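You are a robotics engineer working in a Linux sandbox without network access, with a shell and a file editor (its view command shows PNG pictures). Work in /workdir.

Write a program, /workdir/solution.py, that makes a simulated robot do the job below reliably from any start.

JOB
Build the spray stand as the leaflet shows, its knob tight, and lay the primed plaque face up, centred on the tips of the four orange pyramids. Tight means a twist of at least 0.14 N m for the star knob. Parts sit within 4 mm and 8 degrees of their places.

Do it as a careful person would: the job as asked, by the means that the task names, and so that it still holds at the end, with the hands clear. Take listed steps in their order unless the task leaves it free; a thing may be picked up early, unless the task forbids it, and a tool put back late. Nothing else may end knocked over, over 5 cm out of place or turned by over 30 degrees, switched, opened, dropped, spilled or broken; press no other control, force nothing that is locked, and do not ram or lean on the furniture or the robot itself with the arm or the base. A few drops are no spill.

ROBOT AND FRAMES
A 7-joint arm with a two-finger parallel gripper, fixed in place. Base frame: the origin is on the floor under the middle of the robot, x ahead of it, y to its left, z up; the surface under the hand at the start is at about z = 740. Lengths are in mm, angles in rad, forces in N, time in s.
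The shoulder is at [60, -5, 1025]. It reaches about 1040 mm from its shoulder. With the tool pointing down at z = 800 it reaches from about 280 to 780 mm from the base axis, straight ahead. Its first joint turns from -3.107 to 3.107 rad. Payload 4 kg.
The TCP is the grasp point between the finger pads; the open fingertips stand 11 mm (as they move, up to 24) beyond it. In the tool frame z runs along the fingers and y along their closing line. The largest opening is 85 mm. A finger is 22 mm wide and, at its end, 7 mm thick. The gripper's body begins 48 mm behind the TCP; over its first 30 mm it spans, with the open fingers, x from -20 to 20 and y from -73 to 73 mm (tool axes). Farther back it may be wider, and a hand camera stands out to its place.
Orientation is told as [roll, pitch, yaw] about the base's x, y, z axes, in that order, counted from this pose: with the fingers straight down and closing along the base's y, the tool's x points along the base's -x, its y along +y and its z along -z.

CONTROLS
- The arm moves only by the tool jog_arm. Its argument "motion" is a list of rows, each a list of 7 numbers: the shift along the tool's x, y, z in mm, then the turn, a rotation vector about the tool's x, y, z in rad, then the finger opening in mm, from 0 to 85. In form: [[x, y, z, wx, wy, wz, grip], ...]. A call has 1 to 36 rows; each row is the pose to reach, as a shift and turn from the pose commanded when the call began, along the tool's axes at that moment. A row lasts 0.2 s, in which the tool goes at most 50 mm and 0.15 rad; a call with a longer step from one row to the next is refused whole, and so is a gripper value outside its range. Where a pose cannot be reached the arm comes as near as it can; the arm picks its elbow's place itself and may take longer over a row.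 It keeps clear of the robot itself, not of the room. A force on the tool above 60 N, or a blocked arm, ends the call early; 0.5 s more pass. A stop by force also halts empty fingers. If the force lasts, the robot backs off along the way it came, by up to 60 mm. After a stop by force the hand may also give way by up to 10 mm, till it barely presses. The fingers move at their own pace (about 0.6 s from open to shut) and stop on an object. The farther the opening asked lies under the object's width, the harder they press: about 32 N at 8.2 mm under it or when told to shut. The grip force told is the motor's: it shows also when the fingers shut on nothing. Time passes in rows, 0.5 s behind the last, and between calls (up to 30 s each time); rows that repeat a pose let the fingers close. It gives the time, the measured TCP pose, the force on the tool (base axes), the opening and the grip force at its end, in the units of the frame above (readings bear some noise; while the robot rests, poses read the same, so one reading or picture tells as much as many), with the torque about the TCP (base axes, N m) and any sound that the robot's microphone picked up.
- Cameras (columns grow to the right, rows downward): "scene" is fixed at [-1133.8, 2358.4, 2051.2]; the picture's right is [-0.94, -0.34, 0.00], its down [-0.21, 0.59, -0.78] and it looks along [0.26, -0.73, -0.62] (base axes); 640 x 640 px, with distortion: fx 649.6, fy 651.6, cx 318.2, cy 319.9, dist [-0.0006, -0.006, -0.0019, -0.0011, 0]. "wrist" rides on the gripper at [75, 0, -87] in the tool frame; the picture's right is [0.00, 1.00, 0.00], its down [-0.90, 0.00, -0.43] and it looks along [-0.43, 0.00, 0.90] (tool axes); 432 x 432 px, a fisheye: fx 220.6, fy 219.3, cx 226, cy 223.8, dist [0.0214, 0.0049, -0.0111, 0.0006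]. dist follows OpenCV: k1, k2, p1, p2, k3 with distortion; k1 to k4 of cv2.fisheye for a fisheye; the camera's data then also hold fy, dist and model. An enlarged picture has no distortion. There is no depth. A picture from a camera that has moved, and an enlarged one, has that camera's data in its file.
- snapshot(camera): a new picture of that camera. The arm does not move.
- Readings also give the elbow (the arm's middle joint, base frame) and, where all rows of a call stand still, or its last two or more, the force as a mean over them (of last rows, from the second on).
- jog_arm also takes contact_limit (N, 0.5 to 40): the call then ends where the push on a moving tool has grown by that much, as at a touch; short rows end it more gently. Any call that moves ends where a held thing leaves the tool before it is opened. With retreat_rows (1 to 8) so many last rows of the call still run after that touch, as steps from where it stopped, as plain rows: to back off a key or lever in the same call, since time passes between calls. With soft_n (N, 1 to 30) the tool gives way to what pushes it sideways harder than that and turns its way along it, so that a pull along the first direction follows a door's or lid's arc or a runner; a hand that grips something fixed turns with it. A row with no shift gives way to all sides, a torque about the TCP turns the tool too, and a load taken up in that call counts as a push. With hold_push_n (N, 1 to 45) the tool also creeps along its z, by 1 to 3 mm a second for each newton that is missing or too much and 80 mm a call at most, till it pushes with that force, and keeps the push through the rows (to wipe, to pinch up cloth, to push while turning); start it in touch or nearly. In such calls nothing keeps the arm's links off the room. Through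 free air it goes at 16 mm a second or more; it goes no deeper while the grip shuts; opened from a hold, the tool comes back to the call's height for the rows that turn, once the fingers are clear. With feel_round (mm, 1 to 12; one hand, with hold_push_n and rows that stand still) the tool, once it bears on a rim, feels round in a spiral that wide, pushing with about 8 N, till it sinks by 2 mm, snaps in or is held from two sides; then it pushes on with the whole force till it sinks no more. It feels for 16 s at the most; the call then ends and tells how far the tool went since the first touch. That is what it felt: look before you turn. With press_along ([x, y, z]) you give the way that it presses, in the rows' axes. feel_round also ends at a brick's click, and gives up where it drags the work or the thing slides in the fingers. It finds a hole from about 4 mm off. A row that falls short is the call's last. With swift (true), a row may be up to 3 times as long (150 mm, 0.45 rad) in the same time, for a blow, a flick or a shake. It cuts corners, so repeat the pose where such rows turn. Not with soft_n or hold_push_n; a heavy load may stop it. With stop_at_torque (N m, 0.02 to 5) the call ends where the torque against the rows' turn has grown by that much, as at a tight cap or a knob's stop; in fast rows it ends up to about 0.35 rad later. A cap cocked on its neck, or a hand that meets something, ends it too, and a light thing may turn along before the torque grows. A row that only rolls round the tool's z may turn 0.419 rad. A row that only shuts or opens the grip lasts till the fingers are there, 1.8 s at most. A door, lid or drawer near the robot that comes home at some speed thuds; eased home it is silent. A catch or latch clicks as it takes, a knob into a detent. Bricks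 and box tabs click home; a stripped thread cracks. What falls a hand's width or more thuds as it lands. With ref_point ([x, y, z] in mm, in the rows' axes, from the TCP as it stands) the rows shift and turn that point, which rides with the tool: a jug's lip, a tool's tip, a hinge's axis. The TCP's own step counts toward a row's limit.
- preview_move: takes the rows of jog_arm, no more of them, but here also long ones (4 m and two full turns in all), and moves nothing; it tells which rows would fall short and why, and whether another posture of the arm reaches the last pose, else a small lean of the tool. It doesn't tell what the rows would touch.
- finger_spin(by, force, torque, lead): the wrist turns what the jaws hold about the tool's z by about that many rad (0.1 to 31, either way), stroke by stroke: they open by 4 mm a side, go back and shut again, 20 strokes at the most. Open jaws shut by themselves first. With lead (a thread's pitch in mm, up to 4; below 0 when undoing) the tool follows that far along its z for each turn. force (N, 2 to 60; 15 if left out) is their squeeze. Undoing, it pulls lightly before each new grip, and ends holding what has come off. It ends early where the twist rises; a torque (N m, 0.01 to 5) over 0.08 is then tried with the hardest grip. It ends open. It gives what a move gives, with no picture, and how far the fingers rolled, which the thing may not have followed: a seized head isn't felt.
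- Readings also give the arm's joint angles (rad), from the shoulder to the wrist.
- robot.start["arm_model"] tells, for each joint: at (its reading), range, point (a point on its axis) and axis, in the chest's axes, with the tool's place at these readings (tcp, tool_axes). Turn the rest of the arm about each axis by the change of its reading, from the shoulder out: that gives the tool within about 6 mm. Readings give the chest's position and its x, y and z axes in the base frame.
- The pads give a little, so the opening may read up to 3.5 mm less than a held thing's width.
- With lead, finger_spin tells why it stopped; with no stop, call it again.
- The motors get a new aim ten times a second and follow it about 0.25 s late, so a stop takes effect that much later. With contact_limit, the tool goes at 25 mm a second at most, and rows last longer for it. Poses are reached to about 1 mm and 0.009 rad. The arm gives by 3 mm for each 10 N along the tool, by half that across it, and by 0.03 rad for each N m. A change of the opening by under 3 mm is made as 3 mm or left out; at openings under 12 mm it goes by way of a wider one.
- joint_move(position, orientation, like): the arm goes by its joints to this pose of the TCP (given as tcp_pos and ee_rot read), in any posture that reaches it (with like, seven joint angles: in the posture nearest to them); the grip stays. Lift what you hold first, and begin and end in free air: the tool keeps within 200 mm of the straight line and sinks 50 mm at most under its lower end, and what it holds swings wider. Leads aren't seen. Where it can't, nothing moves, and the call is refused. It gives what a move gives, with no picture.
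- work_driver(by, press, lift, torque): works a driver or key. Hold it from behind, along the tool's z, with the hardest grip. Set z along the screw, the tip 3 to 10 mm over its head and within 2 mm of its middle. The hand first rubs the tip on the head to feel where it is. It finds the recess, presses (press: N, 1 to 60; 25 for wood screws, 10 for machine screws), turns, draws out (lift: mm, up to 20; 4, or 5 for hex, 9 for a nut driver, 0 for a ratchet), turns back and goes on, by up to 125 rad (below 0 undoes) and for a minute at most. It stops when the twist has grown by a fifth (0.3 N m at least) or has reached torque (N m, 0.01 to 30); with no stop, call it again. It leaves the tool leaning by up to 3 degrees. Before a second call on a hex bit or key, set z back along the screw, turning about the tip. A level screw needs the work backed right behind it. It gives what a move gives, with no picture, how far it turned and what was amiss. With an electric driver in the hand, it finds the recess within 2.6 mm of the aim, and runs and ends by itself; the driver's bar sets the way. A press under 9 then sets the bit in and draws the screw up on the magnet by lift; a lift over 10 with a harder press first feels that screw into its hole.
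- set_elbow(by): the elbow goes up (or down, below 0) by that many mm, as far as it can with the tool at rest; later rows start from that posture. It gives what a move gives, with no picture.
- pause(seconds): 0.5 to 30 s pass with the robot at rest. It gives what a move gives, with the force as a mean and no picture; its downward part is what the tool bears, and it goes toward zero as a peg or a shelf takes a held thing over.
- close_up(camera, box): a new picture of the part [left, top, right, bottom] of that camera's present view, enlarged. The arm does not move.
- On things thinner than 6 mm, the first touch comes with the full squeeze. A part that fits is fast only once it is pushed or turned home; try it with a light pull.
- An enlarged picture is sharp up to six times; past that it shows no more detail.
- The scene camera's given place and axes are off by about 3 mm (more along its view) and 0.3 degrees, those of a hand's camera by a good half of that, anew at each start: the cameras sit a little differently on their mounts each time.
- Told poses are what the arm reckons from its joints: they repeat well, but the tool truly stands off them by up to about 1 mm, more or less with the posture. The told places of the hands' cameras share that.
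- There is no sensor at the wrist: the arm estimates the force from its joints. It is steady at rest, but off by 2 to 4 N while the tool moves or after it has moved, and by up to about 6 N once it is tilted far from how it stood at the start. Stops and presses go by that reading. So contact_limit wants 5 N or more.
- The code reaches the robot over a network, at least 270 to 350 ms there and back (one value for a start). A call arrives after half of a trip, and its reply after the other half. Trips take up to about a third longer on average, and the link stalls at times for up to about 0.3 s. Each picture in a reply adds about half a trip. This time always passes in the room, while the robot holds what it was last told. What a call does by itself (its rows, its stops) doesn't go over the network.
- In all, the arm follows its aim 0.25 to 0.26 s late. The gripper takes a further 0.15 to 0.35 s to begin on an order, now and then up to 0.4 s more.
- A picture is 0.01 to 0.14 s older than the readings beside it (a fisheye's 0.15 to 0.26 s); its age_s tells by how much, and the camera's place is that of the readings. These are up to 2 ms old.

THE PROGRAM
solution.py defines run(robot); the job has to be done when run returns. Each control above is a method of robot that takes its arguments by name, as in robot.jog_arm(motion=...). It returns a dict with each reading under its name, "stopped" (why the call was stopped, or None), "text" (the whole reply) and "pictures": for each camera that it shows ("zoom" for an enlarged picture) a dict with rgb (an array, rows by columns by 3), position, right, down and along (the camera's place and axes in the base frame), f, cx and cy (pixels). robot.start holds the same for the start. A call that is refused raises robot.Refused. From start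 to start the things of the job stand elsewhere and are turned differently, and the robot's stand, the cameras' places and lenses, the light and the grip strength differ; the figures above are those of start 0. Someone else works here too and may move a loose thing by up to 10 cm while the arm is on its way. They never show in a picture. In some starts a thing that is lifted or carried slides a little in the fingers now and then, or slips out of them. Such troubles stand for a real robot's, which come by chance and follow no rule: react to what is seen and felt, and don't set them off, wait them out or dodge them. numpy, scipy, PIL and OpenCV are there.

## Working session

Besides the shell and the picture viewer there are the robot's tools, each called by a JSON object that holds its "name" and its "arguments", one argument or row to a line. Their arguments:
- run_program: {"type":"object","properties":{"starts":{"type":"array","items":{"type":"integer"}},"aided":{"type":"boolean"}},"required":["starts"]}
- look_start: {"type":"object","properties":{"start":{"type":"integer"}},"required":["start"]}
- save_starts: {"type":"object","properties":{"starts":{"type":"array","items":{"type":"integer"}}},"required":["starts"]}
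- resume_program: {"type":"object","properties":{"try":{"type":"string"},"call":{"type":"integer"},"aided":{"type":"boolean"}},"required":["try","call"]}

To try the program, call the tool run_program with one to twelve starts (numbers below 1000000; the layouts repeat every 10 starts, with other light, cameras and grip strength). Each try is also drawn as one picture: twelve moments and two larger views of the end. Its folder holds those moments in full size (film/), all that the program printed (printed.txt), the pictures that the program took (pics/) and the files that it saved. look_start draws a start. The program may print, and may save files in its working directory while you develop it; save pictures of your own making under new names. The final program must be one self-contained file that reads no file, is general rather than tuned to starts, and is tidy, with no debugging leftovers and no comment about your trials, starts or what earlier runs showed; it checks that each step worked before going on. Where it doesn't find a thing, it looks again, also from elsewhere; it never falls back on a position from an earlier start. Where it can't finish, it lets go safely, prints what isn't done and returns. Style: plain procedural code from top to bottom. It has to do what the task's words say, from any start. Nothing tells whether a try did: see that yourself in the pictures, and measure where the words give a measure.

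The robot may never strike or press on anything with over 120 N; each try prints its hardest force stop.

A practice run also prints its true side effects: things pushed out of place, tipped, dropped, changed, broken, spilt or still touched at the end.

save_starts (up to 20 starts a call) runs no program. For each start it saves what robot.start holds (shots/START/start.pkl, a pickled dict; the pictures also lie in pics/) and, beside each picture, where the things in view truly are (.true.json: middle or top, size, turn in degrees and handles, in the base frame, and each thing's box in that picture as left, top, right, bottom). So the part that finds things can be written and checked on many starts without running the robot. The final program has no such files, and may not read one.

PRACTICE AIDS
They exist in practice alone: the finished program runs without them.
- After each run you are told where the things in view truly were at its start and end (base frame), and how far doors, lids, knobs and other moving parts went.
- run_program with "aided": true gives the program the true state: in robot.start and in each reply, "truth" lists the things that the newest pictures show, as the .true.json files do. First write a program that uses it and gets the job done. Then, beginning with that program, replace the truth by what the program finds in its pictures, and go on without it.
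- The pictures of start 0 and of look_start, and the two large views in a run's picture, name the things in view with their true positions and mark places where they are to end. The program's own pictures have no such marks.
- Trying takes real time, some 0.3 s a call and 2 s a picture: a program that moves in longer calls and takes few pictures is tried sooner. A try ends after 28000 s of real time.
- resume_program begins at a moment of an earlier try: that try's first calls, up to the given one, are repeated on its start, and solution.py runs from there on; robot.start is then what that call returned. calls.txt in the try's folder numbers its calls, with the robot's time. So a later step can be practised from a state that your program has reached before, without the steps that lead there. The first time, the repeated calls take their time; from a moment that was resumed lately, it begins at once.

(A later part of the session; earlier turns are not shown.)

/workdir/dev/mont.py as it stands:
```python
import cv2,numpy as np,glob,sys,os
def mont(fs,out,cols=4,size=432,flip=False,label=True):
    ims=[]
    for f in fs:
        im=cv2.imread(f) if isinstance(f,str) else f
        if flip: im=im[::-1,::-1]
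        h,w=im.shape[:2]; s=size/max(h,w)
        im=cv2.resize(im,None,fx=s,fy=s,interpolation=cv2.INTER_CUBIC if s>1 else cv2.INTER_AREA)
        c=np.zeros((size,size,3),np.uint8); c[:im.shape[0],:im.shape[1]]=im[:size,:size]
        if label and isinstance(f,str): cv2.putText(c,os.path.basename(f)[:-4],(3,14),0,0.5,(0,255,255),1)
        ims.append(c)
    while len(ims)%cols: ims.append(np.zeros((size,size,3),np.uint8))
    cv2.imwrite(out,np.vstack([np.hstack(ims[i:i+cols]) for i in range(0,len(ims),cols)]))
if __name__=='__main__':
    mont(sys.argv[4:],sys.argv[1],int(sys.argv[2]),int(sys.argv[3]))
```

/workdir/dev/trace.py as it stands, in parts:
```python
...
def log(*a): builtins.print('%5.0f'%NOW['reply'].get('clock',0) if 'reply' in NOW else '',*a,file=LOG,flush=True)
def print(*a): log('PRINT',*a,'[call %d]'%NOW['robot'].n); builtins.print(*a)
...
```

View /workdir/runs/042_start60/film.png

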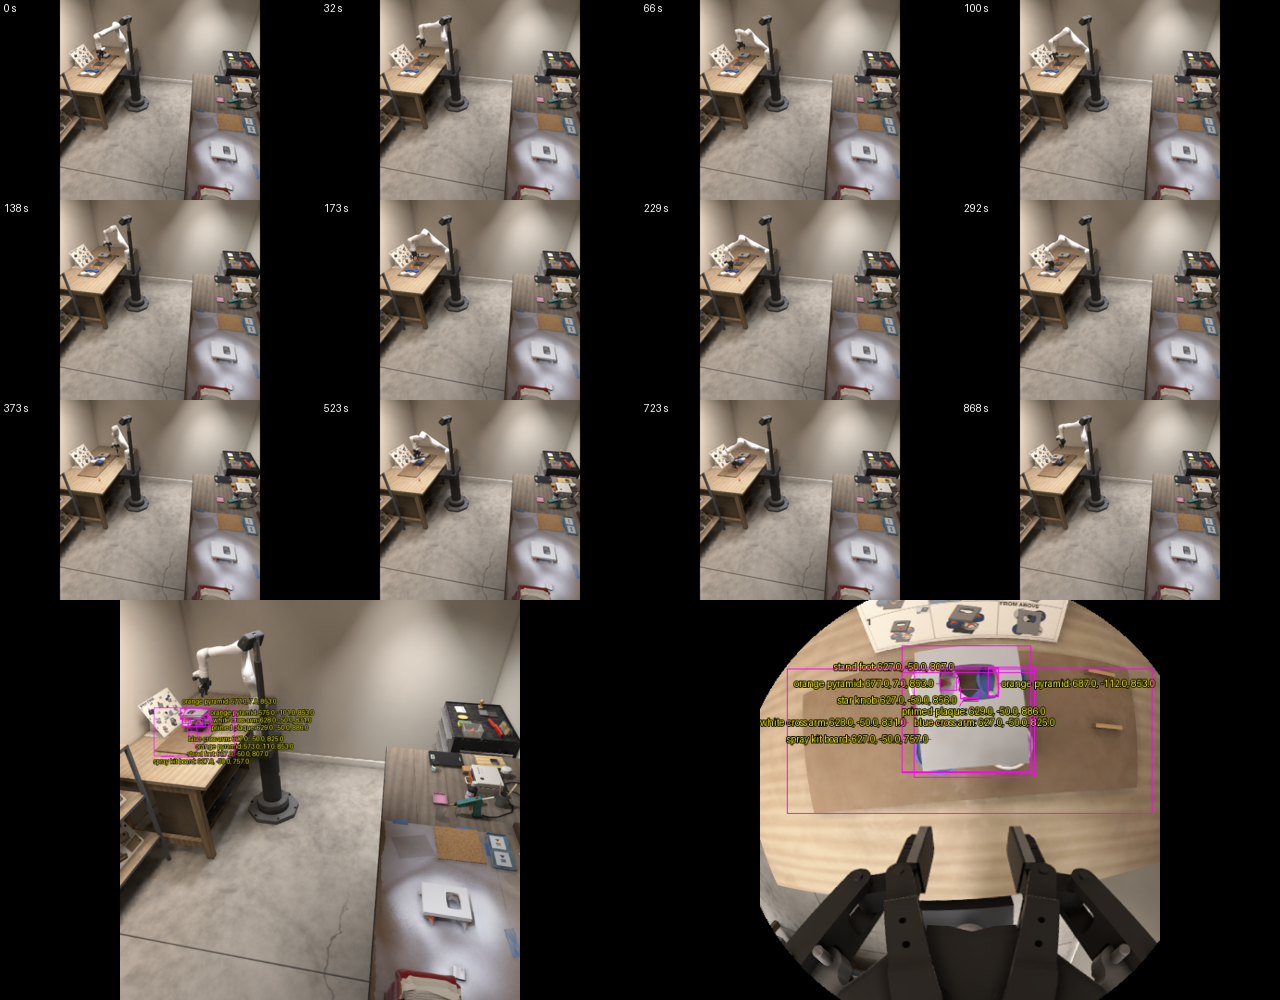

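{"name": "run_program", "arguments": {
  "starts": [70,71,72,73,74,75,76,77,78,79,80,81]
}}

```text
start 70: the program ran to its end; ended at 739 s after 303 calls; force stops 0; side effects: none; picture: runs/043_start70/film.png
truly, at the start (base frame, mm): square column middle [512.0, -385.0, 780.0], turned 33.0 degrees; blue cross arm middle [627.0, 205.0, 765.0], turned 0.0 degrees; white cross arm middle [627.0, 320.0, 771.0], turned 0.0 degrees; orange pyramid middle [552.0, 108.0, 778.0], turned 120.0 degrees; orange pyramid middle [448.0, -72.0, 767.0], turned 117.0 degrees; orange pyramid middle [766.0, -223.0, 778.0], turned -58.0 degrees; orange pyramid middle [690.0, 74.0, 778.0], turned 121.0 degrees; primed plaque middle [672.0, -360.0, 784.0], turned -90.0 degrees; star knob middle [431.0, -427.0, 749.0], turned 26.0 degrees; stand foot middle [627.0, -50.0, 807.0], turned -90.0 degrees; spray kit board middle [627.0, -50.0, 757.0], turned -90.0 degrees
truly, at the end (base frame, mm): blue cross arm middle [627.0, -51.0, 825.0], turned -45.0 degrees; white cross arm middle [627.0, -51.0, 831.0], turned 45.0 degrees; orange pyramid middle [565.0, 6.0, 853.0], turned 150.0 degrees; orange pyramid middle [575.0, -102.0, 853.0], turned 30.0 degrees; orange pyramid middle [687.0, -112.0, 853.0], turned -90.0 degrees; orange pyramid middle [676.0, 6.0, 853.0], turned 150.0 degrees; primed plaque middle [627.0, -50.0, 886.0], turned -90.0 degrees; star knob middle [627.0, -50.0, 856.0], turned -88.0 degrees; stand foot middle [627.0, -50.0, 807.0], turned -90.0 degrees; spray kit board middle [627.0, -50.0, 757.0], turned -90.0 degrees
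Setback: the pyramid is not where it was.
Done: the stand is built, its knob is tight and the plaque lies on the pyramids.

start 71: the program ran to its end; ended at 908 s after 395 calls; force stops 0; side effects: none; picture: runs/043_start71/film.png
truly, at the start (base frame, mm): square column middle [416.0, -354.0, 765.0], turned -171.0 degrees; blue cross arm middle [627.0, 205.0, 765.0], turned 0.0 degrees; white cross arm middle [627.0, 320.0, 771.0], turned 0.0 degrees; orange pyramid middle [552.0, 108.0, 778.0], turned 120.0 degrees; orange pyramid middle [512.0, -47.0, 778.0], turned -174.0 degrees; orange pyramid middle [709.0, -222.0, 778.0], turned 15.0 degrees; orange pyramid middle [747.0, -63.0, 778.0], turned -157.0 degrees; primed plaque middle [672.0, -360.0, 784.0], turned -90.0 degrees; star knob middle [436.0, -277.0, 749.0], turned 95.0 degrees; stand foot middle [627.0, -50.0, 807.0], turned -90.0 degrees; brown carton left bottom flap middle [417.0, 240.0, 609.0], turned to 0.0 degrees (shut 90.0, open 0.0)
truly, at the end (base frame, mm): square column middle [627.0, -50.0, 790.0], turned 135.0 degrees; blue cross arm middle [627.0, -50.0, 825.0], turned -45.0 degrees; white cross arm middle [627.0, -50.0, 831.0], turned 44.0 degrees; orange pyramid middle [679.0, 7.0, 853.0], turned 150.0 degrees; orange pyramid middle [565.0, -105.0, 853.0], turned 150.0 degrees; orange pyramid middle [687.0, -102.0, 854.0], turned 31.0 degrees; orange pyramid middle [565.0, 7.0, 853.0], turned 150.0 degrees; primed plaque middle [630.0, -50.0, 886.0], turned -90.0 degrees; star knob middle [627.0, -50.0, 856.0], turned 34.0 degrees; stand foot middle [627.0, -50.0, 807.0], turned -90.0 degrees; spray kit board middle [627.0, -50.0, 757.0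], turned -90.0 degrees
truly, parts that move: brown carton left bottom flap turns from 90 (shut) to 0 (open) degrees: 0 at the start, 0 to 0 on the way, 0 at the end; brown carton right bottom flap turns from 90 (shut) to 0 (open) degrees: -0 at the start, -0 to -0 on the way, -0 at the end; brown carton back bottom flap turns from 90 (shut) to 0 (open) degrees: 0 at the start, 0 to 0 on the way, 0 at the end; brown carton front bottom flap turns from 90 (shut) to 0 (open) degrees: 0 at the start, 0 to 0 on the way, 0 at the end
Setback: the column slipped in the fingers.
Setback: the blue arm slipped in the fingers.
Done: the stand is built, its knob is tight and the plaque lies on the pyramids.

start 72: the program ran to its end; ended at 775 s after 314 calls; force stops 0; side effects: none; picture: runs/043_start72/film.png
truly, at the start (base frame, mm): square column middle [472.0, -624.0, 757.0], turned 9.0 degrees; blue cross arm middle [627.0, 105.0, 765.0], turned 0.0 degrees; white cross arm middle [627.0, 220.0, 771.0], turned 0.0 degrees; orange pyramid middle [552.0, 8.0, 778.0], turned 120.0 degrees; orange pyramid middle [408.0, -301.0, 763.0], turned 175.0 degrees; orange pyramid middle [773.0, -232.0, 776.0], turned 127.0 degrees; orange pyramid middle [757.0, -42.0, 778.0], turned -161.0 degrees; primed plaque middle [672.0, -460.0, 784.0], turned -90.0 degrees; star knob middle [424.0, -417.0, 749.0], turned -27.0 degrees; stand foot middle [627.0, -150.0, 807.0], turned -90.0 degrees; spray kit board middle [627.0, -150.0, 757.0], turned -90.0 degrees
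truly, at the end (base frame, mm): square column middle [627.0, -150.0, 790.0], turned -45.0 degrees; blue cross arm middle [626.0, -150.0, 825.0], turned -45.0 degrees; white cross arm middle [626.0, -150.0, 831.0], turned 45.0 degrees; orange pyramid middle [564.0, -93.0, 853.0], turned 150.0 degrees; orange pyramid middle [686.0, -211.0, 854.0], turned -90.0 degrees; orange pyramid middle [564.0, -206.0, 853.0], turned 150.0 degrees; orange pyramid middle [677.0, -94.0, 853.0], turned 150.0 degrees; primed plaque middle [627.0, -148.0, 886.0], turned -90.0 degrees; star knob middle [627.0, -150.0, 856.0], turned -88.0 degrees; stand foot middle [627.0, -150.0, 807.0], turned -90.0 degrees; spray kit board middle [627.0, -150.0, 757.0], turned -90.0 degrees
truly, parts that move: brown carton back bottom flap turns from 90 (shut) to 0 (open) degrees: 0 at the start, 0 to 0 on the way, 0 at the end; brown carton front bottom flap turns from 90 (shut) to 0 (open) degrees: 0 at the start, 0 to 0 on the way, 0 at the end; brown carton left bottom flap turns from 90 (shut) to 0 (open) degrees: 0 at the start, 0 to 0 on the way, 0 at the end
Done: the stand is built, its knob is tight and the plaque lies on the pyramids.

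start 73: the program ran to its end; ended at 767 s after 330 calls; force stops 0; side effects: none; picture: runs/043_start73/film.png
truly, at the start (base frame, mm): square column middle [490.0, -262.0, 780.0], turned -36.0 degrees; blue cross arm middle [627.0, 205.0, 765.0], turned 0.0 degrees; white cross arm middle [627.0, 320.0, 771.0], turned 0.0 degrees; orange pyramid middle [552.0, 108.0, 778.0], turned 120.0 degrees; orange pyramid middle [497.0, 16.0, 778.0], turned -2.0 degrees; orange pyramid middle [659.0, -198.0, 778.0], turned -103.0 degrees; orange pyramid middle [697.0, 83.0, 778.0], turned -39.0 degrees; primed plaque middle [672.0, -360.0, 784.0], turned -90.0 degrees; star knob middle [452.0, -334.0, 752.0], turned 70.0 degrees
truly, at the end (base frame, mm): blue cross arm middle [628.0, -50.0, 825.0], turned -45.0 degrees; white cross arm middle [628.0, -50.0, 831.0], turned 45.0 degrees; orange pyramid middle [566.0, -105.0, 853.0], turned 149.0 degrees; orange pyramid middle [575.0, 12.0, 853.0], turned 30.0 degrees; orange pyramid middle [688.0, -112.0, 853.0], turned -89.0 degrees; orange pyramid middle [688.0, 3.0, 853.0], turned -89.0 degrees; primed plaque middle [629.0, -49.0, 886.0], turned -90.0 degrees; star knob middle [627.0, -50.0, 856.0], turned 150.0 degrees; stand foot middle [627.0, -50.0, 807.0], turned -90.0 degrees; spray kit board middle [627.0, -50.0, 757.0], turned -90.0 degrees
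Done: the stand is built, its knob is tight and the plaque lies on the pyramids.

start 74: the program ran to its end; ended at 1379 s after 578 calls; force stops 0; side effects: none; picture: runs/043_start74/film.png
truly, at the start (base frame, mm): square column middle [505.0, -440.0, 780.0], turned -54.0 degrees; blue cross arm middle [627.0, 55.0, 765.0], turned 0.0 degrees; white cross arm middle [627.0, 170.0, 771.0], turned 0.0 degrees; orange pyramid middle [552.0, -42.0, 778.0], turned 120.0 degrees; orange pyramid middle [457.0, -223.0, 774.0], turned 66.0 degrees; orange pyramid middle [663.0, -330.0, 778.0], turned -108.0 degrees; orange pyramid middle [734.0, -54.0, 778.0], turned -121.0 degrees; primed plaque middle [672.0, -510.0, 784.0], turned -90.0 degrees; star knob middle [457.0, -521.0, 757.0], turned 109.0 degrees; stand foot middle [627.0, -200.0, 807.0], turned -90.0 degrees; spray kit board middle [627.0, -200.0, 757.0], turned -90.0 degrees
truly, at the end (base frame, mm): square column middle [505.0, -440.0, 780.0], turned -54.0 degrees; blue cross arm middle [627.0, 55.0, 765.0], turned 0.0 degrees; white cross arm middle [627.0, 170.0, 771.0], turned 0.0 degrees; orange pyramid middle [552.0, -42.0, 778.0], turned 120.0 degrees; orange pyramid middle [457.0, -223.0, 774.0], turned 66.0 degrees; orange pyramid middle [663.0, -330.0, 778.0], turned -108.0 degrees; orange pyramid middle [734.0, -54.0, 778.0], turned -121.0 degrees; primed plaque middle [672.0, -510.0, 784.0], turned -90.0 degrees; star knob middle [457.0, -521.0, 757.0], turned 109.0 degrees; stand foot middle [627.0, -200.0, 807.0], turned -90.0 degrees; spray kit board middle [627.0, -200.0, 757.0], turned -90.0 degrees
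Setback: the white arm was not found.
Setback: the white arm was not found.
["skin"][::7]), guess[:3, 2] if shape["large"] else UP, around, variant)
  File "solution.py", line 709, in two_looks
    views += looks_at(points, 24)
             ~~~~~~~~^^^^^^^^^^^^
  File "solution.py", line 657, in looks_at
    return looks_at(points[first], margin) + looks_at(points[~first], margin)
           ~~~~~~~~^^^^^^^^^^^^^^^^^^^^^^^
  File "solution.py", line 655, in looks_at
    return [close_look(points, margin)]
            ~~~~~~~~~~^^^^^^^^^^^^^^^^
  File "solution.py", line 643, in close_look
    return view_from(NOW["robot"].close_up(camera="wrist", box=box), "zoom")
                     ~~~~~~~~~~~~~~~~~~~~~^^^^^^^^^^^^^^^^^^^^^^^^^
  File "solution.py", line 1842, in f
    if time.time()-WALL>globals().get('MINUTES',25)*60: raise RuntimeError('watchdog')
                                                        ^^^^^^^^^^^^^^^^^^^^^^^^^^^^^^
RuntimeError: watchdog

start 75: the program ran to its end; ended at 978 s after 421 calls; force stops 0; side effects: none; picture: runs/043_start75/film.png
truly, at the start (base frame, mm): square column middle [424.0, -335.0, 757.0], turned 110.0 degrees; blue cross arm middle [627.0, 255.0, 765.0], turned 0.0 degrees; white cross arm middle [627.0, 370.0, 771.0], turned 0.0 degrees; orange pyramid middle [552.0, 158.0, 778.0], turned 120.0 degrees; orange pyramid middle [504.0, 25.0, 778.0], turned -104.0 degrees; orange pyramid middle [752.0, -157.0, 778.0], turned 21.0 degrees; orange pyramid middle [762.0, -27.0, 778.0], turned -90.0 degrees; primed plaque middle [672.0, -310.0, 784.0], turned -90.0 degrees; star knob middle [523.0, -435.0, 753.0], turned -9.0 degrees; brown carton left bottom flap middle [417.0, 290.0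, 609.0], turned to 0.0 degrees (shut 90.0, open 0.0)
truly, at the end (base frame, mm): square column middle [626.0, 0.0, 790.0], turned -45.0 degrees; blue cross arm middle [627.0, 0.0, 825.0], turned -45.0 degrees; white cross arm middle [627.0, 0.0, 831.0], turned 45.0 degrees; orange pyramid middle [687.0, 62.0, 853.0], turned 30.0 degrees; orange pyramid middle [573.0, 52.0, 853.0], turned -90.0 degrees; orange pyramid middle [687.0, -52.0, 853.0], turned 30.0 degrees; orange pyramid middle [573.0, -51.0, 853.0], turned 30.0 degrees; primed plaque middle [628.0, 1.0, 886.0], turned -90.0 degrees; star knob middle [627.0, 0.0, 856.0], turned 30.0 degrees; stand foot middle [627.0, 0.0, 807.0], turned -90.0 degrees; spray kit board middle [627.0, 0.0, 757.0], turned -90.0 degrees; red tape gun middle [506.0, -129.0, 644.0], turned 0.0 degrees
truly, parts that move: brown carton left bottom flap turns from 90 (shut) to 0 (open) degrees: 0 at the start, 0 to 0 on the way, 0 at the end; brown carton right bottom flap turns from 90 (shut) to 0 (open) degrees: -0 at the start, -0 to -0 on the way, -0 at the end; brown carton back bottom flap turns from 90 (shut) to 0 (open) degrees: 0 at the start, 0 to 0 on the way, 0 at the end; brown carton front bottom flap turns from 90 (shut) to 0 (open) degrees: 0 at the start, 0 to 0 on the way, 0 at the end
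Setback: the column slipped in the fingers.
Setback: the pyramid slipped in the fingers.
Done: the stand is built, its knob is tight and the plaque lies on the pyramids.

start 76: the program ran to its end; ended at 769 s after 314 calls; force stops 0; side effects: none; picture: runs/043_start76/film.png
truly, at the start (base frame, mm): square column middle [438.0, -304.0, 765.0], turned -166.0 degrees; blue cross arm middle [627.0, 205.0, 765.0], turned 0.0 degrees; white cross arm middle [627.0, 320.0, 771.0], turned 0.0 degrees; orange pyramid middle [552.0, 108.0, 778.0], turned 120.0 degrees; orange pyramid middle [410.0, -105.0, 763.0], turned 141.0 degrees; orange pyramid middle [771.0, -84.0, 778.0], turned -81.0 degrees; orange pyramid middle [689.0, 70.0, 778.0], turned -75.0 degrees; primed plaque middle [672.0, -360.0, 784.0], turned -90.0 degrees; star knob middle [453.0, -436.0, 753.0], turned 88.0 degrees; stand foot middle [627.0, -50.0, 807.0], turned -90.0 degrees; spray kit board middle [627.0, -50.0, 757.0], turned -90.0 degrees
truly, at the end (base frame, mm): blue cross arm middle [628.0, -50.0, 825.0], turned -45.0 degrees; white cross arm middle [627.0, -50.0, 831.0], turned 45.0 degrees; orange pyramid middle [678.0, 7.0, 853.0], turned 150.0 degrees; orange pyramid middle [574.0, -101.0, 853.0], turned 29.0 degrees; orange pyramid middle [687.0, -112.0, 853.0], turned -90.0 degrees; orange pyramid middle [574.0, 1.0, 853.0], turned -90.0 degrees; primed plaque middle [628.0, -49.0, 886.0], turned -90.0 degrees; star knob middle [627.0, -50.0, 856.0], turned -148.0 degrees; stand foot middle [627.0, -50.0, 807.0], turned -90.0 degrees; spray kit board middle [627.0, -50.0, 757.0], turned -90.0 degrees
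Done: the stand is built, its knob is tight and the plaque lies on the pyramids.

start 77: the program ran to its end; ended at 894 s after 383 calls; force stops 0; side effects: none; picture: runs/043_start77/film.png
truly, at the start (base frame, mm): square column middle [410.0, -478.0, 757.0], turned -119.0 degrees; blue cross arm middle [627.0, 105.0, 765.0], turned 0.0 degrees; white cross arm middle [627.0, 220.0, 771.0], turned 0.0 degrees; orange pyramid middle [552.0, 8.0, 778.0], turned 120.0 degrees; orange pyramid middle [509.0, -108.0, 778.0], turned 15.0 degrees; orange pyramid middle [743.0, -277.0, 778.0], turned -167.0 degrees; orange pyramid middle [596.0, -269.0, 778.0], turned -148.0 degrees; primed plaque middle [672.0, -460.0, 784.0], turned -90.0 degrees; star knob middle [449.0, -373.0, 749.0], turned -50.0 degrees; stand foot middle [627.0, -150.0, 807.0], turned -90.0 degrees; spray kit board middle [627.0, -150.0, 757.0], turned -90.0 degrees
truly, at the end (base frame, mm): square column middle [627.0, -150.0, 790.0], turned -45.0 degrees; blue cross arm middle [627.0, -149.0, 825.0], turned -45.0 degrees; white cross arm middle [627.0, -150.0, 831.0], turned 45.0 degrees; orange pyramid middle [678.0, -93.0, 853.0], turned 150.0 degrees; orange pyramid middle [574.0, -87.0, 853.0], turned 30.0 degrees; orange pyramid middle [678.0, -205.0, 853.0], turned 150.0 degrees; orange pyramid middle [564.0, -206.0, 853.0], turned 150.0 degrees; primed plaque middle [628.0, -149.0, 886.0], turned -90.0 degrees; star knob middle [627.0, -150.0, 856.0], turned -88.0 degrees; stand foot middle [627.0, -150.0, 807.0], turned -90.0 degrees; spray kit board middle [627.0, -150.0, 757.0], turned -90.0 degrees
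Setback: the pyramid slipped in the fingers.
Setback: the knob slipped in the fingers.
Done: the stand is built, its knob is tight and the plaque lies on the pyramids.

start 78: the program ran to its end; ended at 788 s after 326 calls; force stops 0; side effects: none; picture: runs/043_start78/film.png
truly, at the start (base frame, mm): square column middle [27.0, -643.0, 765.0], turned -111.0 degrees; blue cross arm middle [553.0, -405.0, 765.0], turned -45.0 degrees; white cross arm middle [634.0, -323.0, 771.0], turned -45.0 degrees; orange pyramid middle [431.0, -420.0, 778.0], turned 75.0 degrees; orange pyramid middle [161.0, -596.0, 778.0], turned 89.0 degrees; orange pyramid middle [435.0, -695.0, 778.0], turned -136.0 degrees; orange pyramid middle [507.0, -497.0, 778.0], turned 146.0 degrees; primed plaque middle [185.0, -836.0, 784.0], turned -135.0 degrees; star knob middle [17.0, -724.0, 764.0], turned -159.0 degrees
truly, at the end (base frame, mm): blue cross arm middle [373.0, -586.0, 825.0], turned -90.0 degrees; white cross arm middle [373.0, -585.0, 831.0], turned 0.0 degrees; orange pyramid middle [368.0, -501.0, 853.0], turned 104.0 degrees; orange pyramid middle [370.0, -660.0, 853.0], turned 105.0 degrees; orange pyramid middle [291.0, -591.0, 853.0], turned -135.0 degrees; orange pyramid middle [449.0, -580.0, 853.0], turned 104.0 degrees; primed plaque middle [373.0, -585.0, 886.0], turned -135.0 degrees; star knob middle [373.0, -585.0, 856.0], turned -75.0 degrees; stand foot middle [373.0, -585.0, 807.0], turned -135.0 degrees; spray kit board middle [373.0, -585.0, 757.0], turned -135.0 degrees
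Done: the stand is built, its knob is tight and the plaque lies on the pyramids.

start 79: the program ran to its end; ended at 822 s after 347 calls; force stops 0; side effects: none; picture: runs/043_start79/film.png
truly, at the start (base frame, mm): square column middle [152.0, -520.0, 765.0], turned -80.0 degrees; blue cross arm middle [624.0, -334.0, 765.0], turned -45.0 degrees; white cross arm middle [705.0, -253.0, 771.0], turned -45.0 degrees; orange pyramid middle [502.0, -349.0, 778.0], turned 75.0 degrees; orange pyramid middle [341.0, -353.0, 767.0], turned 77.0 degrees; orange pyramid middle [458.0, -673.0, 778.0], turned -135.0 degrees; orange pyramid middle [572.0, -459.0, 778.0], turned 24.0 degrees; primed plaque middle [256.0, -765.0, 784.0], turned -135.0 degrees; star knob middle [149.0, -715.0, 764.0], turned -7.0 degrees; stand foot middle [443.0, -514.0, 807.0], turned -135.0 degrees; spray kit board middle [443.0, -514.0, 757.0], turned -135.0 degrees; brown carton back bottom flap middle [352.0, -303.0, 612.0], turned to 0.0 degrees (shut 90.0, open 0.0)
truly, at the end (base frame, mm): square column middle [443.0, -514.0, 790.0], turned -180.0 degrees; blue cross arm middle [443.0, -515.0, 825.0], turned -90.0 degrees; white cross arm middle [444.0, -515.0, 831.0], turned 0.0 degrees; orange pyramid middle [519.0, -511.0, 853.0], turned 106.0 degrees; orange pyramid middle [449.0, -593.0, 853.0], turned -15.0 degrees; orange pyramid middle [362.0, -521.0, 853.0], turned -135.0 degrees; orange pyramid middle [448.0, -433.0, 853.0], turned -15.0 degrees; primed plaque middle [444.0, -515.0, 886.0], turned -135.0 degrees; star knob middle [443.0, -514.0, 856.0], turned 105.0 degrees; stand foot middle [443.0, -514.0, 807.0], turned -135.0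 degrees; spray kit board middle [443.0, -514.0, 757.0], turned -135.0 degrees
truly, parts that move: brown carton back bottom flap turns from 90 (shut) to 0 (open) degrees: 0 at the start, 0 to 0 on the way, 0 at the end; brown carton right bottom flap turns from 90 (shut) to 0 (open) degrees: -0 at the start, -0 to -0 on the way, -0 at the end; brown carton back wall turns from 90 (shut) to 0 (open) degrees: 178 at the start, 178 to 178 on the way, 178 at the end; brown carton left wall turns from 90 (shut) to 0 (open) degrees: 2 at the start, 2 to 2 on the way, 2 at the end; brown carton front bottom flap turns from 90 (shut) to 0 (open) degrees: 0 at the start, 0 to 0 on the way, 0 at the end; brown carton left bottom flap turns from 90 (shut) to 0 (open) degrees: 0 at the start, 0 to 0 on the way, 0 at the end
Done: the stand is built, its knob is tight and the plaque lies on the pyramids.

start 80: the program ran to its end; ended at 770 s after 310 calls; force stops 0; side effects: none; picture: runs/043_start80/film.png
truly, at the start (base frame, mm): square column middle [512.0, -385.0, 780.0], turned 33.0 degrees; blue cross arm middle [627.0, 205.0, 765.0], turned 0.0 degrees; white cross arm middle [627.0, 320.0, 771.0], turned 0.0 degrees; orange pyramid middle [552.0, 108.0, 778.0], turned 120.0 degrees; orange pyramid middle [448.0, -72.0, 767.0], turned 117.0 degrees; orange pyramid middle [766.0, -223.0, 778.0], turned -58.0 degrees; orange pyramid middle [690.0, 74.0, 778.0], turned 121.0 degrees; primed plaque middle [672.0, -360.0, 784.0], turned -90.0 degrees; star knob middle [431.0, -427.0, 749.0], turned 26.0 degrees; stand foot middle [627.0, -50.0, 807.0], turned -90.0 degrees; spray kit board middle [627.0, -50.0, 757.0], turned -90.0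 degrees
truly, at the end (base frame, mm): blue cross arm middle [627.0, -51.0, 825.0], turned -45.0 degrees; white cross arm middle [627.0, -50.0, 831.0], turned 45.0 degrees; orange pyramid middle [678.0, 8.0, 853.0], turned 150.0 degrees; orange pyramid middle [574.0, -113.0, 853.0], turned -90.0 degrees; orange pyramid middle [687.0, -112.0, 853.0], turned -90.0 degrees; orange pyramid middle [574.0, 0.0, 853.0], turned -89.0 degrees; primed plaque middle [629.0, -50.0, 886.0], turned -90.0 degrees; star knob middle [627.0, -50.0, 856.0], turned -47.0 degrees; stand foot middle [627.0, -50.0, 807.0], turned -90.0 degrees; spray kit board middle [627.0, -50.0, 757.0], turned -90.0 degrees
Done: the stand is built, its knob is tight and the plaque lies on the pyramids.

start 81: the program ran to its end; ended at 836 s after 353 calls; force stops 0; side effects: none; picture: runs/043_start81/film.png
truly, at the start (base frame, mm): square column middle [416.0, -354.0, 765.0], turned -171.0 degrees; blue cross arm middle [627.0, 205.0, 765.0], turned 0.0 degrees; white cross arm middle [627.0, 320.0, 771.0], turned 0.0 degrees; orange pyramid middle [552.0, 108.0, 778.0], turned 120.0 degrees; orange pyramid middle [512.0, -47.0, 778.0], turned -174.0 degrees; orange pyramid middle [709.0, -222.0, 778.0], turned 15.0 degrees; orange pyramid middle [747.0, -63.0, 778.0], turned -157.0 degrees; primed plaque middle [672.0, -360.0, 784.0], turned -90.0 degrees; star knob middle [436.0, -277.0, 749.0], turned 95.0 degrees; stand foot middle [627.0, -50.0, 807.0], turned -90.0 degrees; spray kit board middle [627.0, -50.0, 757.0], turned -90.0 degrees; brown carton back bottom flap middle [413.0, 35.0, 612.0], turned to 0.0 degrees (shut 90.0, open 0.0); brown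 carton right bottom flap middle [417.0, 0.0, 605.0], turned to -0.0 degrees (shut 90.0, open 0.0); brown carton front bottom flap middle [413.0, 205.0, 602.0], turned to 0.0 degrees (shut 90.0, open 0.0)
truly, at the end (base frame, mm): square column middle [627.0, -49.0, 790.0], turned 135.0 degrees; blue cross arm middle [627.0, -50.0, 825.0], turned -45.0 degrees; white cross arm middle [627.0, -50.0, 831.0], turned 45.0 degrees; orange pyramid middle [677.0, 6.0, 853.0], turned 150.0 degrees; orange pyramid middle [564.0, -106.0, 853.0], turned 150.0 degrees; orange pyramid middle [687.0, -101.0, 853.0], turned 30.0 degrees; orange pyramid middle [564.0, 7.0, 853.0], turned 150.0 degrees; primed plaque middle [628.0, -50.0, 886.0], turned -90.0 degrees; star knob middle [627.0, -50.0, 856.0], turned 34.0 degrees; stand foot middle [627.0, -50.0, 807.0], turned -90.0 degrees; spray kit board middle [627.0, -50.0, 757.0], turned -90.0 degrees
truly, parts that move: brown carton back bottom flap turns from 90 (shut) to 0 (open) degrees: 0 at the start, 0 to 0 on the way, 0 at the end; brown carton right bottom flap turns from 90 (shut) to 0 (open) degrees: -0 at the start, -0 to -0 on the way, -0 at the end; brown carton front bottom flap turns from 90 (shut) to 0 (open) degrees: 0 at the start, 0 to 0 on the way, 0 at the end; brown carton left bottom flap turns from 90 (shut) to 0 (open) degrees: 0 at the start, 0 to 0 on the way, 0 at the end
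Setback: the white arm slipped in the fingers.
Done: the stand is built, its knob is tight and the plaque lies on the pyramids.
```

```bash
cd /workdir; head -60 runs/043_start74/log.txt | cut -c1-175; echo; grep "plaque\|END foot" runs/043_start71/log.txt | tail -8 | cut -c1-170
```

```text
    9   jog 2 85 {} err [0.1 0.  0. ] F [1.5, -0.8, -0.4] gap 85.3 None
   12 spot board [('0.21', '[628.0 -200.0 755.0 | yaw 90.0 tilt 0.0]')]
   24 spot board [('0.34', '[628.0 -200.0 755.0 | yaw 90.0 tilt 0.0]')]
   24 spot foot [('0.90', '[628.0 -200.0 755.8 | yaw 0.0 tilt 0.0]')]
   24 spot plaque [('0.91', '[672.0 -508.0 775.8 | yaw 90.0 tilt 0.0]')]
   24 spot blue arm [('0.79', '[628.0 56.0 755.8 | yaw 0.0 tilt 0.0]')]
   24 spot white arm [('0.27', '[660.0 -540.0 755.8 | yaw 120.0 tilt 0.0]')]
   24 spot column [('0.43', '[504.0 -440.0 773.8 | yaw 0.0 tilt 0.0]')]
   24 spot knob [('0.62', '[456.0 -520.0 748.8 | yaw 0.0 tilt 0.0]')]
   24 spot pyramid [('0.80', '[732.0 -48.0 753.8 | yaw 0.0 tilt 0.0]')]
   24 spot pyramid [('0.72', '[660.0 -324.0 753.8 | yaw 0.0 tilt 0.0]')]
   24 spot pyramid [('0.70', '[556.0 -44.0 753.8 | yaw 0.0 tilt 0.0]')]
   24 spot pyramid [('0.66', '[460.0 -232.0 753.8 | yaw 0.0 tilt 0.0]')]
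   40 v001_locate_knob share 0.80 [465.3 -520.5 752.5 | yaw 3.8 tilt 57.8] d [ 0.8 -0.1 -1. ] rot [ -4.4 -57.6   3.5] n 2 3s
   49 v002_locate_column share 0.92 [505.7 -439.2 780.3 | yaw 36.3 tilt 0.0] d [1.7 0.8 6.5] rot [ 0.  -0.  36.3] n 2 1s
   58 v003_locate_white_arm share 0.06 [683.8 -537.3 773.4 | yaw 41.7 tilt 177.9] d [23.8  3.  -1.1] rot [-149.   -98.    -2.1] n 4 9s
   58 spot white arm [('0.27', '[660.0 -540.0 755.8 | yaw 120.0 tilt 0.0]'), ('0.26', '[660.0 -488.0 755.8 | yaw 60.0 tilt 0.0]'), ('0.24', '[768.0 -548.0 755.8 | yaw 110.0 ti
   76 v004_locate_white_arm share 0.06 [682.6 -535.3 779.8 | yaw 110.3 tilt 176.5] d [22.1  4.4  5.3] rot [ 103.6 -142.9   -0.5] n 4 9s
   94 v005_locate_white_arm share 0.08 [680.1 -508.9 804.0 | yaw -11.1 tilt 131.7] d [ 23.9 -26.8  32.6] rot [ 49.2 127.4 -35.6] n 4 9s
  111 v006_locate_white_arm share 0.16 [746.8 -562.0 781.8 | yaw 73.0 tilt 173.8] d [-20.2 -14.    7.3] rot [-52.8 165.9  -3. ] n 3 6s
  126 v007_locate_plaque share 0.89 [672.5 -509.0 775.6 | yaw -90.0 tilt 0.0] d [ 0.5 -1.  -0.2] rot [ -0.   0. 180.] n 8 6s
  140 v008_locate_pyramid share 0.84 [465.6 -228.6 752.5 | yaw -55.4 tilt 20.0] d [-1.2  3.3 -2.5] rot [ 10.  -18.3 -54.8] n 2 5s
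  152 v009_locate_pyramid share 0.90 [662.3 -322.9 755.3 | yaw 11.6 tilt 0.0] d [2.3 1.1 1.5] rot [-0.   0.  11.6] n 2 1s
  160 v010_locate_foot share 0.80 [627.0 -199.0 755.5 | yaw -0.1 tilt 0.0] d [-1.   1.  -0.3] rot [-0.  -0.  -0.1] n 4 1s
  168 v011_locate_pyramid share 0.89 [556.8 -44.1 755.4 | yaw -0.1 tilt 0.0] d [ 0.8 -0.1  1.6] rot [-0.   0.  -0.1] n 2 1s
  175 v012_locate_pyramid share 0.87 [733.9 -46.8 755.2 | yaw -1.2 tilt 0.3] d [2.  1.2 1.4] rot [-0.2  0.2 -1.2] n 2 1s
  183 v013_locate_blue_arm share 0.92 [626.2 56.1 755.1 | yaw 0.0 tilt 0.0] d [-1.8  0.1 -0.7] rot [-0.  0.  0.] n 4 3s
  195 v014_locate_white_arm share 0.15 [685.0 -548.1 776.1 | yaw 129.0 tilt 180.0] d [25.  -8.1  1.6] rot [-102.2  148.2    0. ] n 4 7s
  237 v015_leaning white arm [([573.0, -173.0, 853.0], [-0.6, 0.8, 0.0]), ([576.0, -158.0, 813.0], [-0.1, 1.0, -0.1]), ([580.0, -239.0, 887.0], [-1.0, -0.1, 0.0]), ([607.0, -2
  254 v016_locate_white_arm share 0.22 [581.9 -200.5 855.0 | yaw 103.1 tilt 90.0] d [ 17.9 -25.4   2.2] rot [  -9.9   49.  -162.7] n 4 8s
  268 v017_locate_white_arm share 0.22 [583.4 -161.7 791.0 | yaw -132.5 tilt 124.8] d [ -0.1  -2.9 -27.4] rot [ 25.8 -30.6   5.6] n 4 8s
  283 v018_locate_white_arm share 0.17 [576.1 -215.3 909.3 | yaw -74.5 tilt 180.0] d [-3.8 23.5 13.2] rot [-60.4 -78.5 -63.6] n 3 5s
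  297 v019_locate_white_arm share 0.17 [629.0 -262.8 897.3 | yaw 24.9 tilt 180.0] d [ 21.9 -12.    1.7] rot [ 71.3 -69.9 -65.4] n 3 5s
  313 v020_locate_white_arm share 0.27 [580.3 -197.7 849.8 | yaw 103.5 tilt 94.4] d [ 16.3 -23.   -3.7] rot [ -15.9   53.6 -164.7] n 4 7s
  325 v021_locate_white_arm share 0.18 [568.0 -153.3 815.5 | yaw -118.2 tilt 180.0] d [-7.9  4.4 -7. ] rot [ -4.2 -83.5   0.8] n 3 6s
  344 spot white arm [('0.27', '[684.0 -496.0 755.3 | yaw 45.0 tilt 0.0]'), ('0.26', '[684.0 -536.0 755.3 | yaw 135.0 tilt 0.0]'), ('0.24', '[768.0 -548.0 755.3 | yaw 110.0 ti
  353 v022_locate_white_arm share 0.18 [681.0 -515.3 756.6 | yaw 105.5 tilt 175.8] d [ -3.2 -20.  -17.4] rot [ 121.5 -127.8    3.2] n 4 8s
  368 v023_locate_white_arm share 0.14 [681.4 -508.7 787.7 | yaw 128.9 tilt 180.0] d [-2.6 27.3 13.7] rot [ 121.2 -133.1   -0. ] n 4 8s
  384 v024_locate_white_arm share 0.13 [757.8 -553.5 778.1 | yaw 119.1 tilt 180.0] d [-10.2  -5.5   4.1] rot [  74.  -164.1    0. ] n 4 8s
  400 v025_locate_white_arm share 0.15 [670.7 -548.7 803.5 | yaw 117.3 tilt 180.0] d [10.7 -8.7 -9.9] rot [  88. -157.   -0.] n 4 8s
  420 spot white arm [('0.27', '[684.0 -532.0 755.3 | yaw 135.0 tilt 0.0]'), ('0.26', '[768.0 -548.0 755.3 | yaw 110.0 tilt 0.0]'), ('0.25', '[684.0 -492.0 755.3 | yaw 45.0 ti
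  432 v026_locate_white_arm share 0.13 [686.6 -550.9 770.3 | yaw -163.8 tilt 168.8] d [  2.3 -20.7  -3.6] rot [ 129.2 -110.7    8.5] n 4 8s
  449 v027_locate_white_arm share 0.10 [747.9 -571.4 784.7 | yaw 118.2 tilt 180.0] d [-20.1 -23.4  10.7] rot [  72.8 -164.6    0. ] n 3 6s
  464 v028_locate_white_arm share 0.19 [681.1 -503.9 775.1 | yaw 39.4 tilt 180.0] d [ -2.9 -11.9   1.1] rot [126.8 127.8  -0. ] n 4 8s
  484 spot white arm [('0.29', '[684.0 -528.0 755.3 | yaw 135.0 tilt 0.0]'), ('0.25', '[768.0 -548.0 755.3 | yaw 110.0 tilt 0.0]'), ('0.24', '[700.0 -480.0 755.3 | yaw 175.0 t
  494 v029_locate_white_arm share 0.15 [679.3 -515.3 772.2 | yaw 171.9 tilt 170.3] d [-5.4 11.3 -1.7] rot [ 121.9 -119.6    4.6] n 4 8s
  511 v030_locate_white_arm share 0.15 [759.9 -554.1 780.1 | yaw 118.6 tilt 180.0] d [-8.1 -6.1  6.1] rot [  75.  -163.6    0. ] n 4 9s
  528 v031_locate_white_arm share 0.09 [702.0 -460.2 787.6 | yaw -176.5 tilt 180.0] d [ 2.  19.8 13.5] rot [180.   -2.1   0. ] n 4 7s
  528 PRINT Setback: the white arm was not found. [call 218]
  540   jog 2 85 {} err [ 0.4  0.  -0.8] F [-0.4, -2.3, 0.4] gap 85.3 None
  543 spot board [('0.18', '[624.0 -200.0 755.3 | yaw 90.0 tilt 0.0]')]
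  549 spot board [('0.30', '[628.0 -200.0 755.3 | yaw 90.0 tilt 0.0]')]
  561 spot board [('0.33', '[628.0 -200.0 755.3 | yaw 90.0 tilt 0.0]')]
  561 spot foot [('0.91', '[628.0 -200.0 755.4 | yaw 0.0 tilt 0.0]')]
  561 spot plaque [('0.90', '[672.0 -508.0 775.4 | yaw 90.0 tilt 0.0]')]
  561 spot blue arm [('0.80', '[628.0 56.0 755.4 | yaw 0.0 tilt 0.0]')]
  561 spot white arm [('0.27', '[660.0 -540.0 755.4 | yaw 120.0 tilt 0.0]')]
  561 spot column [('0.44', '[504.0 -440.0 773.4 | yaw 0.0 tilt 0.0]')]
  561 spot knob [('0.61', '[456.0 -520.0 748.4 | yaw 0.0 tilt 0.0]')]
  561 spot pyramid [('0.76', '[732.0 -48.0 753.4 | yaw 0.0 tilt 0.0]')]

  862 ==== STEP lay_plaque [] after call 369
  862 plan plaque [672.2 -360.1 774.8 | yaw -90.0 tilt 0.0] cost 1.17 lean 15 w 33 48 48 goal [627.4 -50.0 876.6 | yaw -90.1 tilt 0.0] 0.1s
  870 v063_near_plaque share 0.85 [672.1 -360.2 774.8 | yaw -89.9 tilt 0.0] d [-0.1 -0.1 -0. ] rot [-0.   0.   0.1] n 2 
  885 v064_hold_plaque share 0.83 [626.9 -49.9 902.2 | yaw -89.8 tilt 1.6] d [-1.  -0.  -0.4] rot [-0.3 -1.7  0. ] n 2 gap 32.9
  899 v065_locate_plaque share 0.88 [629.8 -49.7 876.9 | yaw -89.8 tilt 0.0] d [ 1.3  0.2 -1.8] rot [ 0.2 -0.1 -0.2] n 4 5s
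  907 PRINT Done: the stand is built, its knob is tight and the plaque lies on the pyramids. [call 395]
  907 END foot [627.2 -50.0 755.4 | yaw -90.1 tilt 0.0]
  907 END plaque [629.8 -49.7 876.9 | yaw -89.8 tilt 0.0]
```

```bash
cd /workdir; ls runs/043_start74/pics | head -24; python3 - <<'E'
import cv2,glob,numpy as np
fs=[f for f in sorted(glob.glob('/workdir/runs/043_start74/pics/*wrist.png'))][:6]
print(fs)
ims=[cv2.imread(f) for f in fs]
cv2.imwrite('/tmp/m.png',np.vstack([np.hstack(ims[:3]),np.hstack(ims[3:6])]))
E
cat dev/lib.py | head -70; ls dev shots | head -80
```

```text
000_scene.json
000_scene.png
000_wrist.json
000_wrist.png
004_zoom.json
004_zoom.png
006_wrist.json
006_wrist.png
009_wrist.json
009_wrist.png
012_wrist.json
012_wrist.png
014_wrist.json
014_wrist.png
018_zoom.json
018_zoom.png
020_zoom.json
020_zoom.png
023_zoom.json
023_zoom.png
025_zoom.json
025_zoom.png
028_zoom.json
028_zoom.png
['/workdir/runs/043_start74/pics/000_wrist.png', '/workdir/runs/043_start74/pics/006_wrist.png', '/workdir/runs/043_start74/pics/009_wrist.png', '/workdir/runs/043_start74/pics/012_wrist.png', '/workdir/runs/043_start74/pics/014_wrist.png', '/workdir/runs/043_start74/pics/107_wrist.png']
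import sys,glob,pickle,time,os
sys.path.insert(0,'/workdir/dev')
from mont import mont
for f in sorted(glob.glob('/workdir/src/*.py')): exec(compile(open(f).read(),f,'exec'))
np.set_printoptions(precision=2,suppress=True,linewidth=170)
NAMES={'square column':'column','blue cross arm':'blue arm','white cross arm':'white arm','orange pyramid':'pyramid','primed plaque':'plaque','star knob':'knob','stand foot':'foot','spray kit board':'board'}
def dataset():
    for f in sorted(glob.glob('/workdir/runs/01[24]_start*/data.pkl')):
        d=pickle.load(open(f,'rb')); d['name']=f.split('/')[-2]
        allv=d['fingers']+d['survey']+[v for c in d['close'] for v in c['views']]
        tr={}
        for v in allv:
            v['hand']=[(hand_shape(v['gap']),v['tool'])]
            for t in v['truth'] or []:
                if t['name'] in NAMES and not any(k[0]==t['name'] and length(np.array(k[1])-t['centre'])<5 for k in tr): tr[(t['name'],tuple(t['centre']))]=t
        d['truth']=[dict(t,kind=NAMES[t['name']]) for t in tr.values()]
        yield d
def overlay(view,shape,T,things=(),k=1,gamma=0.7):
    im=cv2.resize(view['rgb'][...,::-1],None,fx=k,fy=k,interpolation=cv2.INTER_CUBIC); im=(255*(im/255.)**gamma).astype(np.uint8)
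    bl=view['hand']+bodies_of(things)
    _,px,_,_=seen_edges(view,shape,T,bl); _,off,clear,_=match_edges(view,shape,T,bl,1.0)
    hits=np.minimum(1,2*clear)*np.exp(-(off/(0.55+shape['radius']/300))**2)
    for (u,v),h in zip((px+.5)*k-.5,hits): cv2.circle(im,(int(round(u*8)),int(round(v*8))),8,(0,255,0) if h>.5 else (0,0,255),-1,cv2.LINE_AA,3)
    return im
def label(im,s): cv2.putText(im,s,(3,16),0,0.55,(0,0,0),3); cv2.putText(im,s,(3,16),0,0.55,(0,255,255),1); return im
def calibrated():
    if os.path.exists('/tmp/cal.pkl'):
        D=pickle.load(open('/tmp/cal.pkl','rb'))
    else:
        D=list(dataset()); a=np.arange(-9,9.1,1.5)
        for d in D:
            v=dict(d['fingers'][0],hand=[]); v['pose']=v['pose'].copy(); v['pose'][:3,3]=apply(v['tool'],np.array([75,0,-88.]))
            T,q,_=best_fit(open_hand_outline(),[v['tool']@shift(*s) for s in lattice(a[1:-1],a[2:-2],a)],np.zeros((1,3)),[v],[],3,loose=np.array([9,9,9,1e-4,1e-4,1e-4]),reaches=(1.5,1,1,.7,.5))
            d['mount']=np.array([75,0,-88.])-(inverse(v['tool'])@T)[:3,3]; print(d['name'],d['mount'],q)
            for v in d['survey']+[v for c in d['close'] for v in c['views']]: v['pose'][:3,3]=apply(v['tool'],d['mount']); v.pop('hand')
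            d.pop('start'); d.pop('fingers')
        pickle.dump(D,open('/tmp/cal.pkl','wb'))
    for d in D:
        for v in d['survey']+[v for c in d['close'] for v in c['views']]: v['hand']=[(hand_shape(v['gap']),v['tool'])]
    return D
def true_pose(t,kind):
    z=t['foot_top_z'][0]; T=shift(*t['centre'][:2],z+25*(kind=='column'))@turn(0,0,t['yaw']*DEG)
    return T@shift(-5.1,-3.0,0) if kind=='pyramid' else T
dev:
base.py
build.sh
collect.py
drops.sh
geo.py
grips.py
lib.py
mont.py
opt2.py
opt_shape.py
ov.py
sum.sh
t_bare.py
t_big.py
t_cal.py
t_cal2.py
t_fit.py
t_fuzz.py
t_grain.py
t_maps.py
t_ortho.py
t_pkl.py
t_plan.py
t_prec.py
t_pyr.py
t_spot.py
trace.py
x_common.py
x_drop.py
x_grip.py
x_leg.py
x_resume.py

shots:
0
1
2
3
4
5
6
7
8
9
```

View /tmp/m.png

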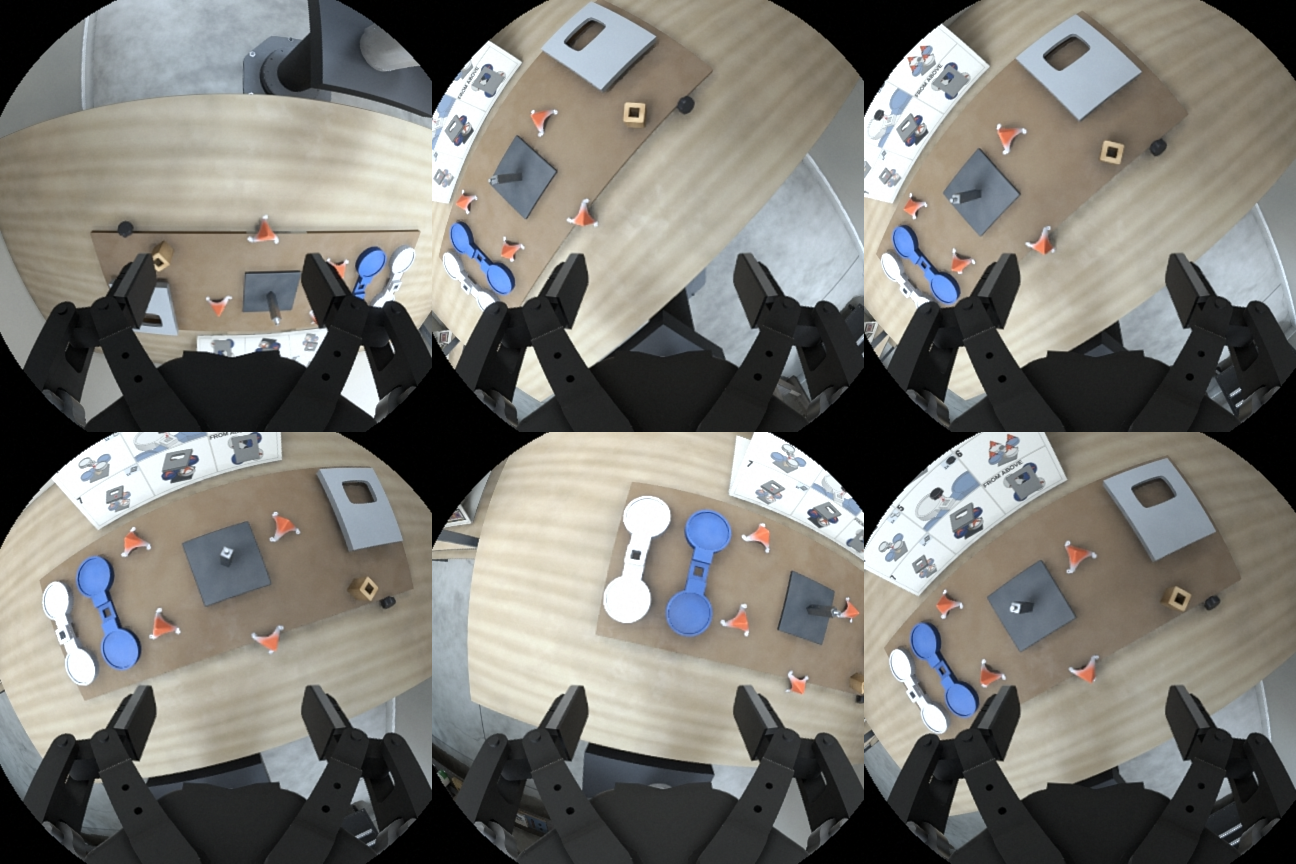

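```bash
cd /workdir; cat runs/043_start74/pics/014_wrist.json | head -c 900; echo; cat dev/t_spot.py | head -30; python3 - <<'E'
import cv2,numpy as np
im=cv2.imread('/workdir/runs/043_start74/pics/014_wrist.png')[...,::-1].astype(float)
t=np.log(im+4)@[[1/3,1,1],[1/3,0,-2],[1/3,-1,1]]
for n,(u,v) in dict(white=(195,168),board=(330,200),table=(120,150),table2=(250,30),foot=(380,180),blue=(275,100)).items(): print(n,im[v-2:v+3,u-2:u+3].mean((0,1)).round(),t[v-2:v+3,u-2:u+3].mean((0,1)).round(2))
E
```

```text
{"position": [555.9, 113.0, 1170.6], "right": [0.2215, -0.9751, -0.0009], "down": [-0.9457, -0.215, 0.2437], "along": [-0.2378, -0.0532, -0.9698], "f": 220.6, "cx": 226.0, "cy": 223.8, "fy": 219.3, "dist": [0.0214, 0.0049, -0.0111, 0.0006], "model": "fisheye", "age_s": 0.211}
exec(open('/workdir/dev/lib.py').read())
D=calibrated(); NOW['table']=740.
for d in D:
    t0=time.time(); vs=d['survey']; out=[]
    for kind in OUTLINES:
        tr=[t for t in d['truth'] if t['kind']==kind]
        f=spot(kind,vs,len(tr)+2)
        if kind=='board': 
            NOW['board']={'pose':shift(*tr[0]['centre'][:2],755)@turn(0,0,tr[0]['yaw']*DEG)}
        e=[min(length(T[:2,3]-t['centre'][:2]) for t in tr) for s,T in f]
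        good=[s for (s,T),x in zip(f,e) if x<30]; bad=[s for (s,T),x in zip(f,e) if x>=30]
        ye=(yaw_of(f[0][1])/DEG-tr[0]['yaw']+45)%90-45 if len(OUTLINES[kind][2])>1 else 0
        out.append('%s %s%.2f/%.2f e%2d %2d'%(kind[:3],'' if len(good)>=len(tr) else 'MISS',min(good+[9]),max(bad+[0]),max([x for x in e if x<30]+[0]),ye))
    print(d['name'][-2:],' | '.join(out),'%.1f'%(time.time()-t0))
white [255. 255. 255.] [ 5.56 -0.    0.  ]
board [160. 146. 127.] [ 4.99  0.23 -0.05]
table [232. 225. 206.] [ 5.42  0.11 -0.06]
table2 [213. 204. 182.] [ 5.32  0.15 -0.07]
foot [66. 71. 75.] [ 4.31 -0.11 -0.01]
blue [111. 157. 242.] [ 5.11 -0.76  0.09]
```

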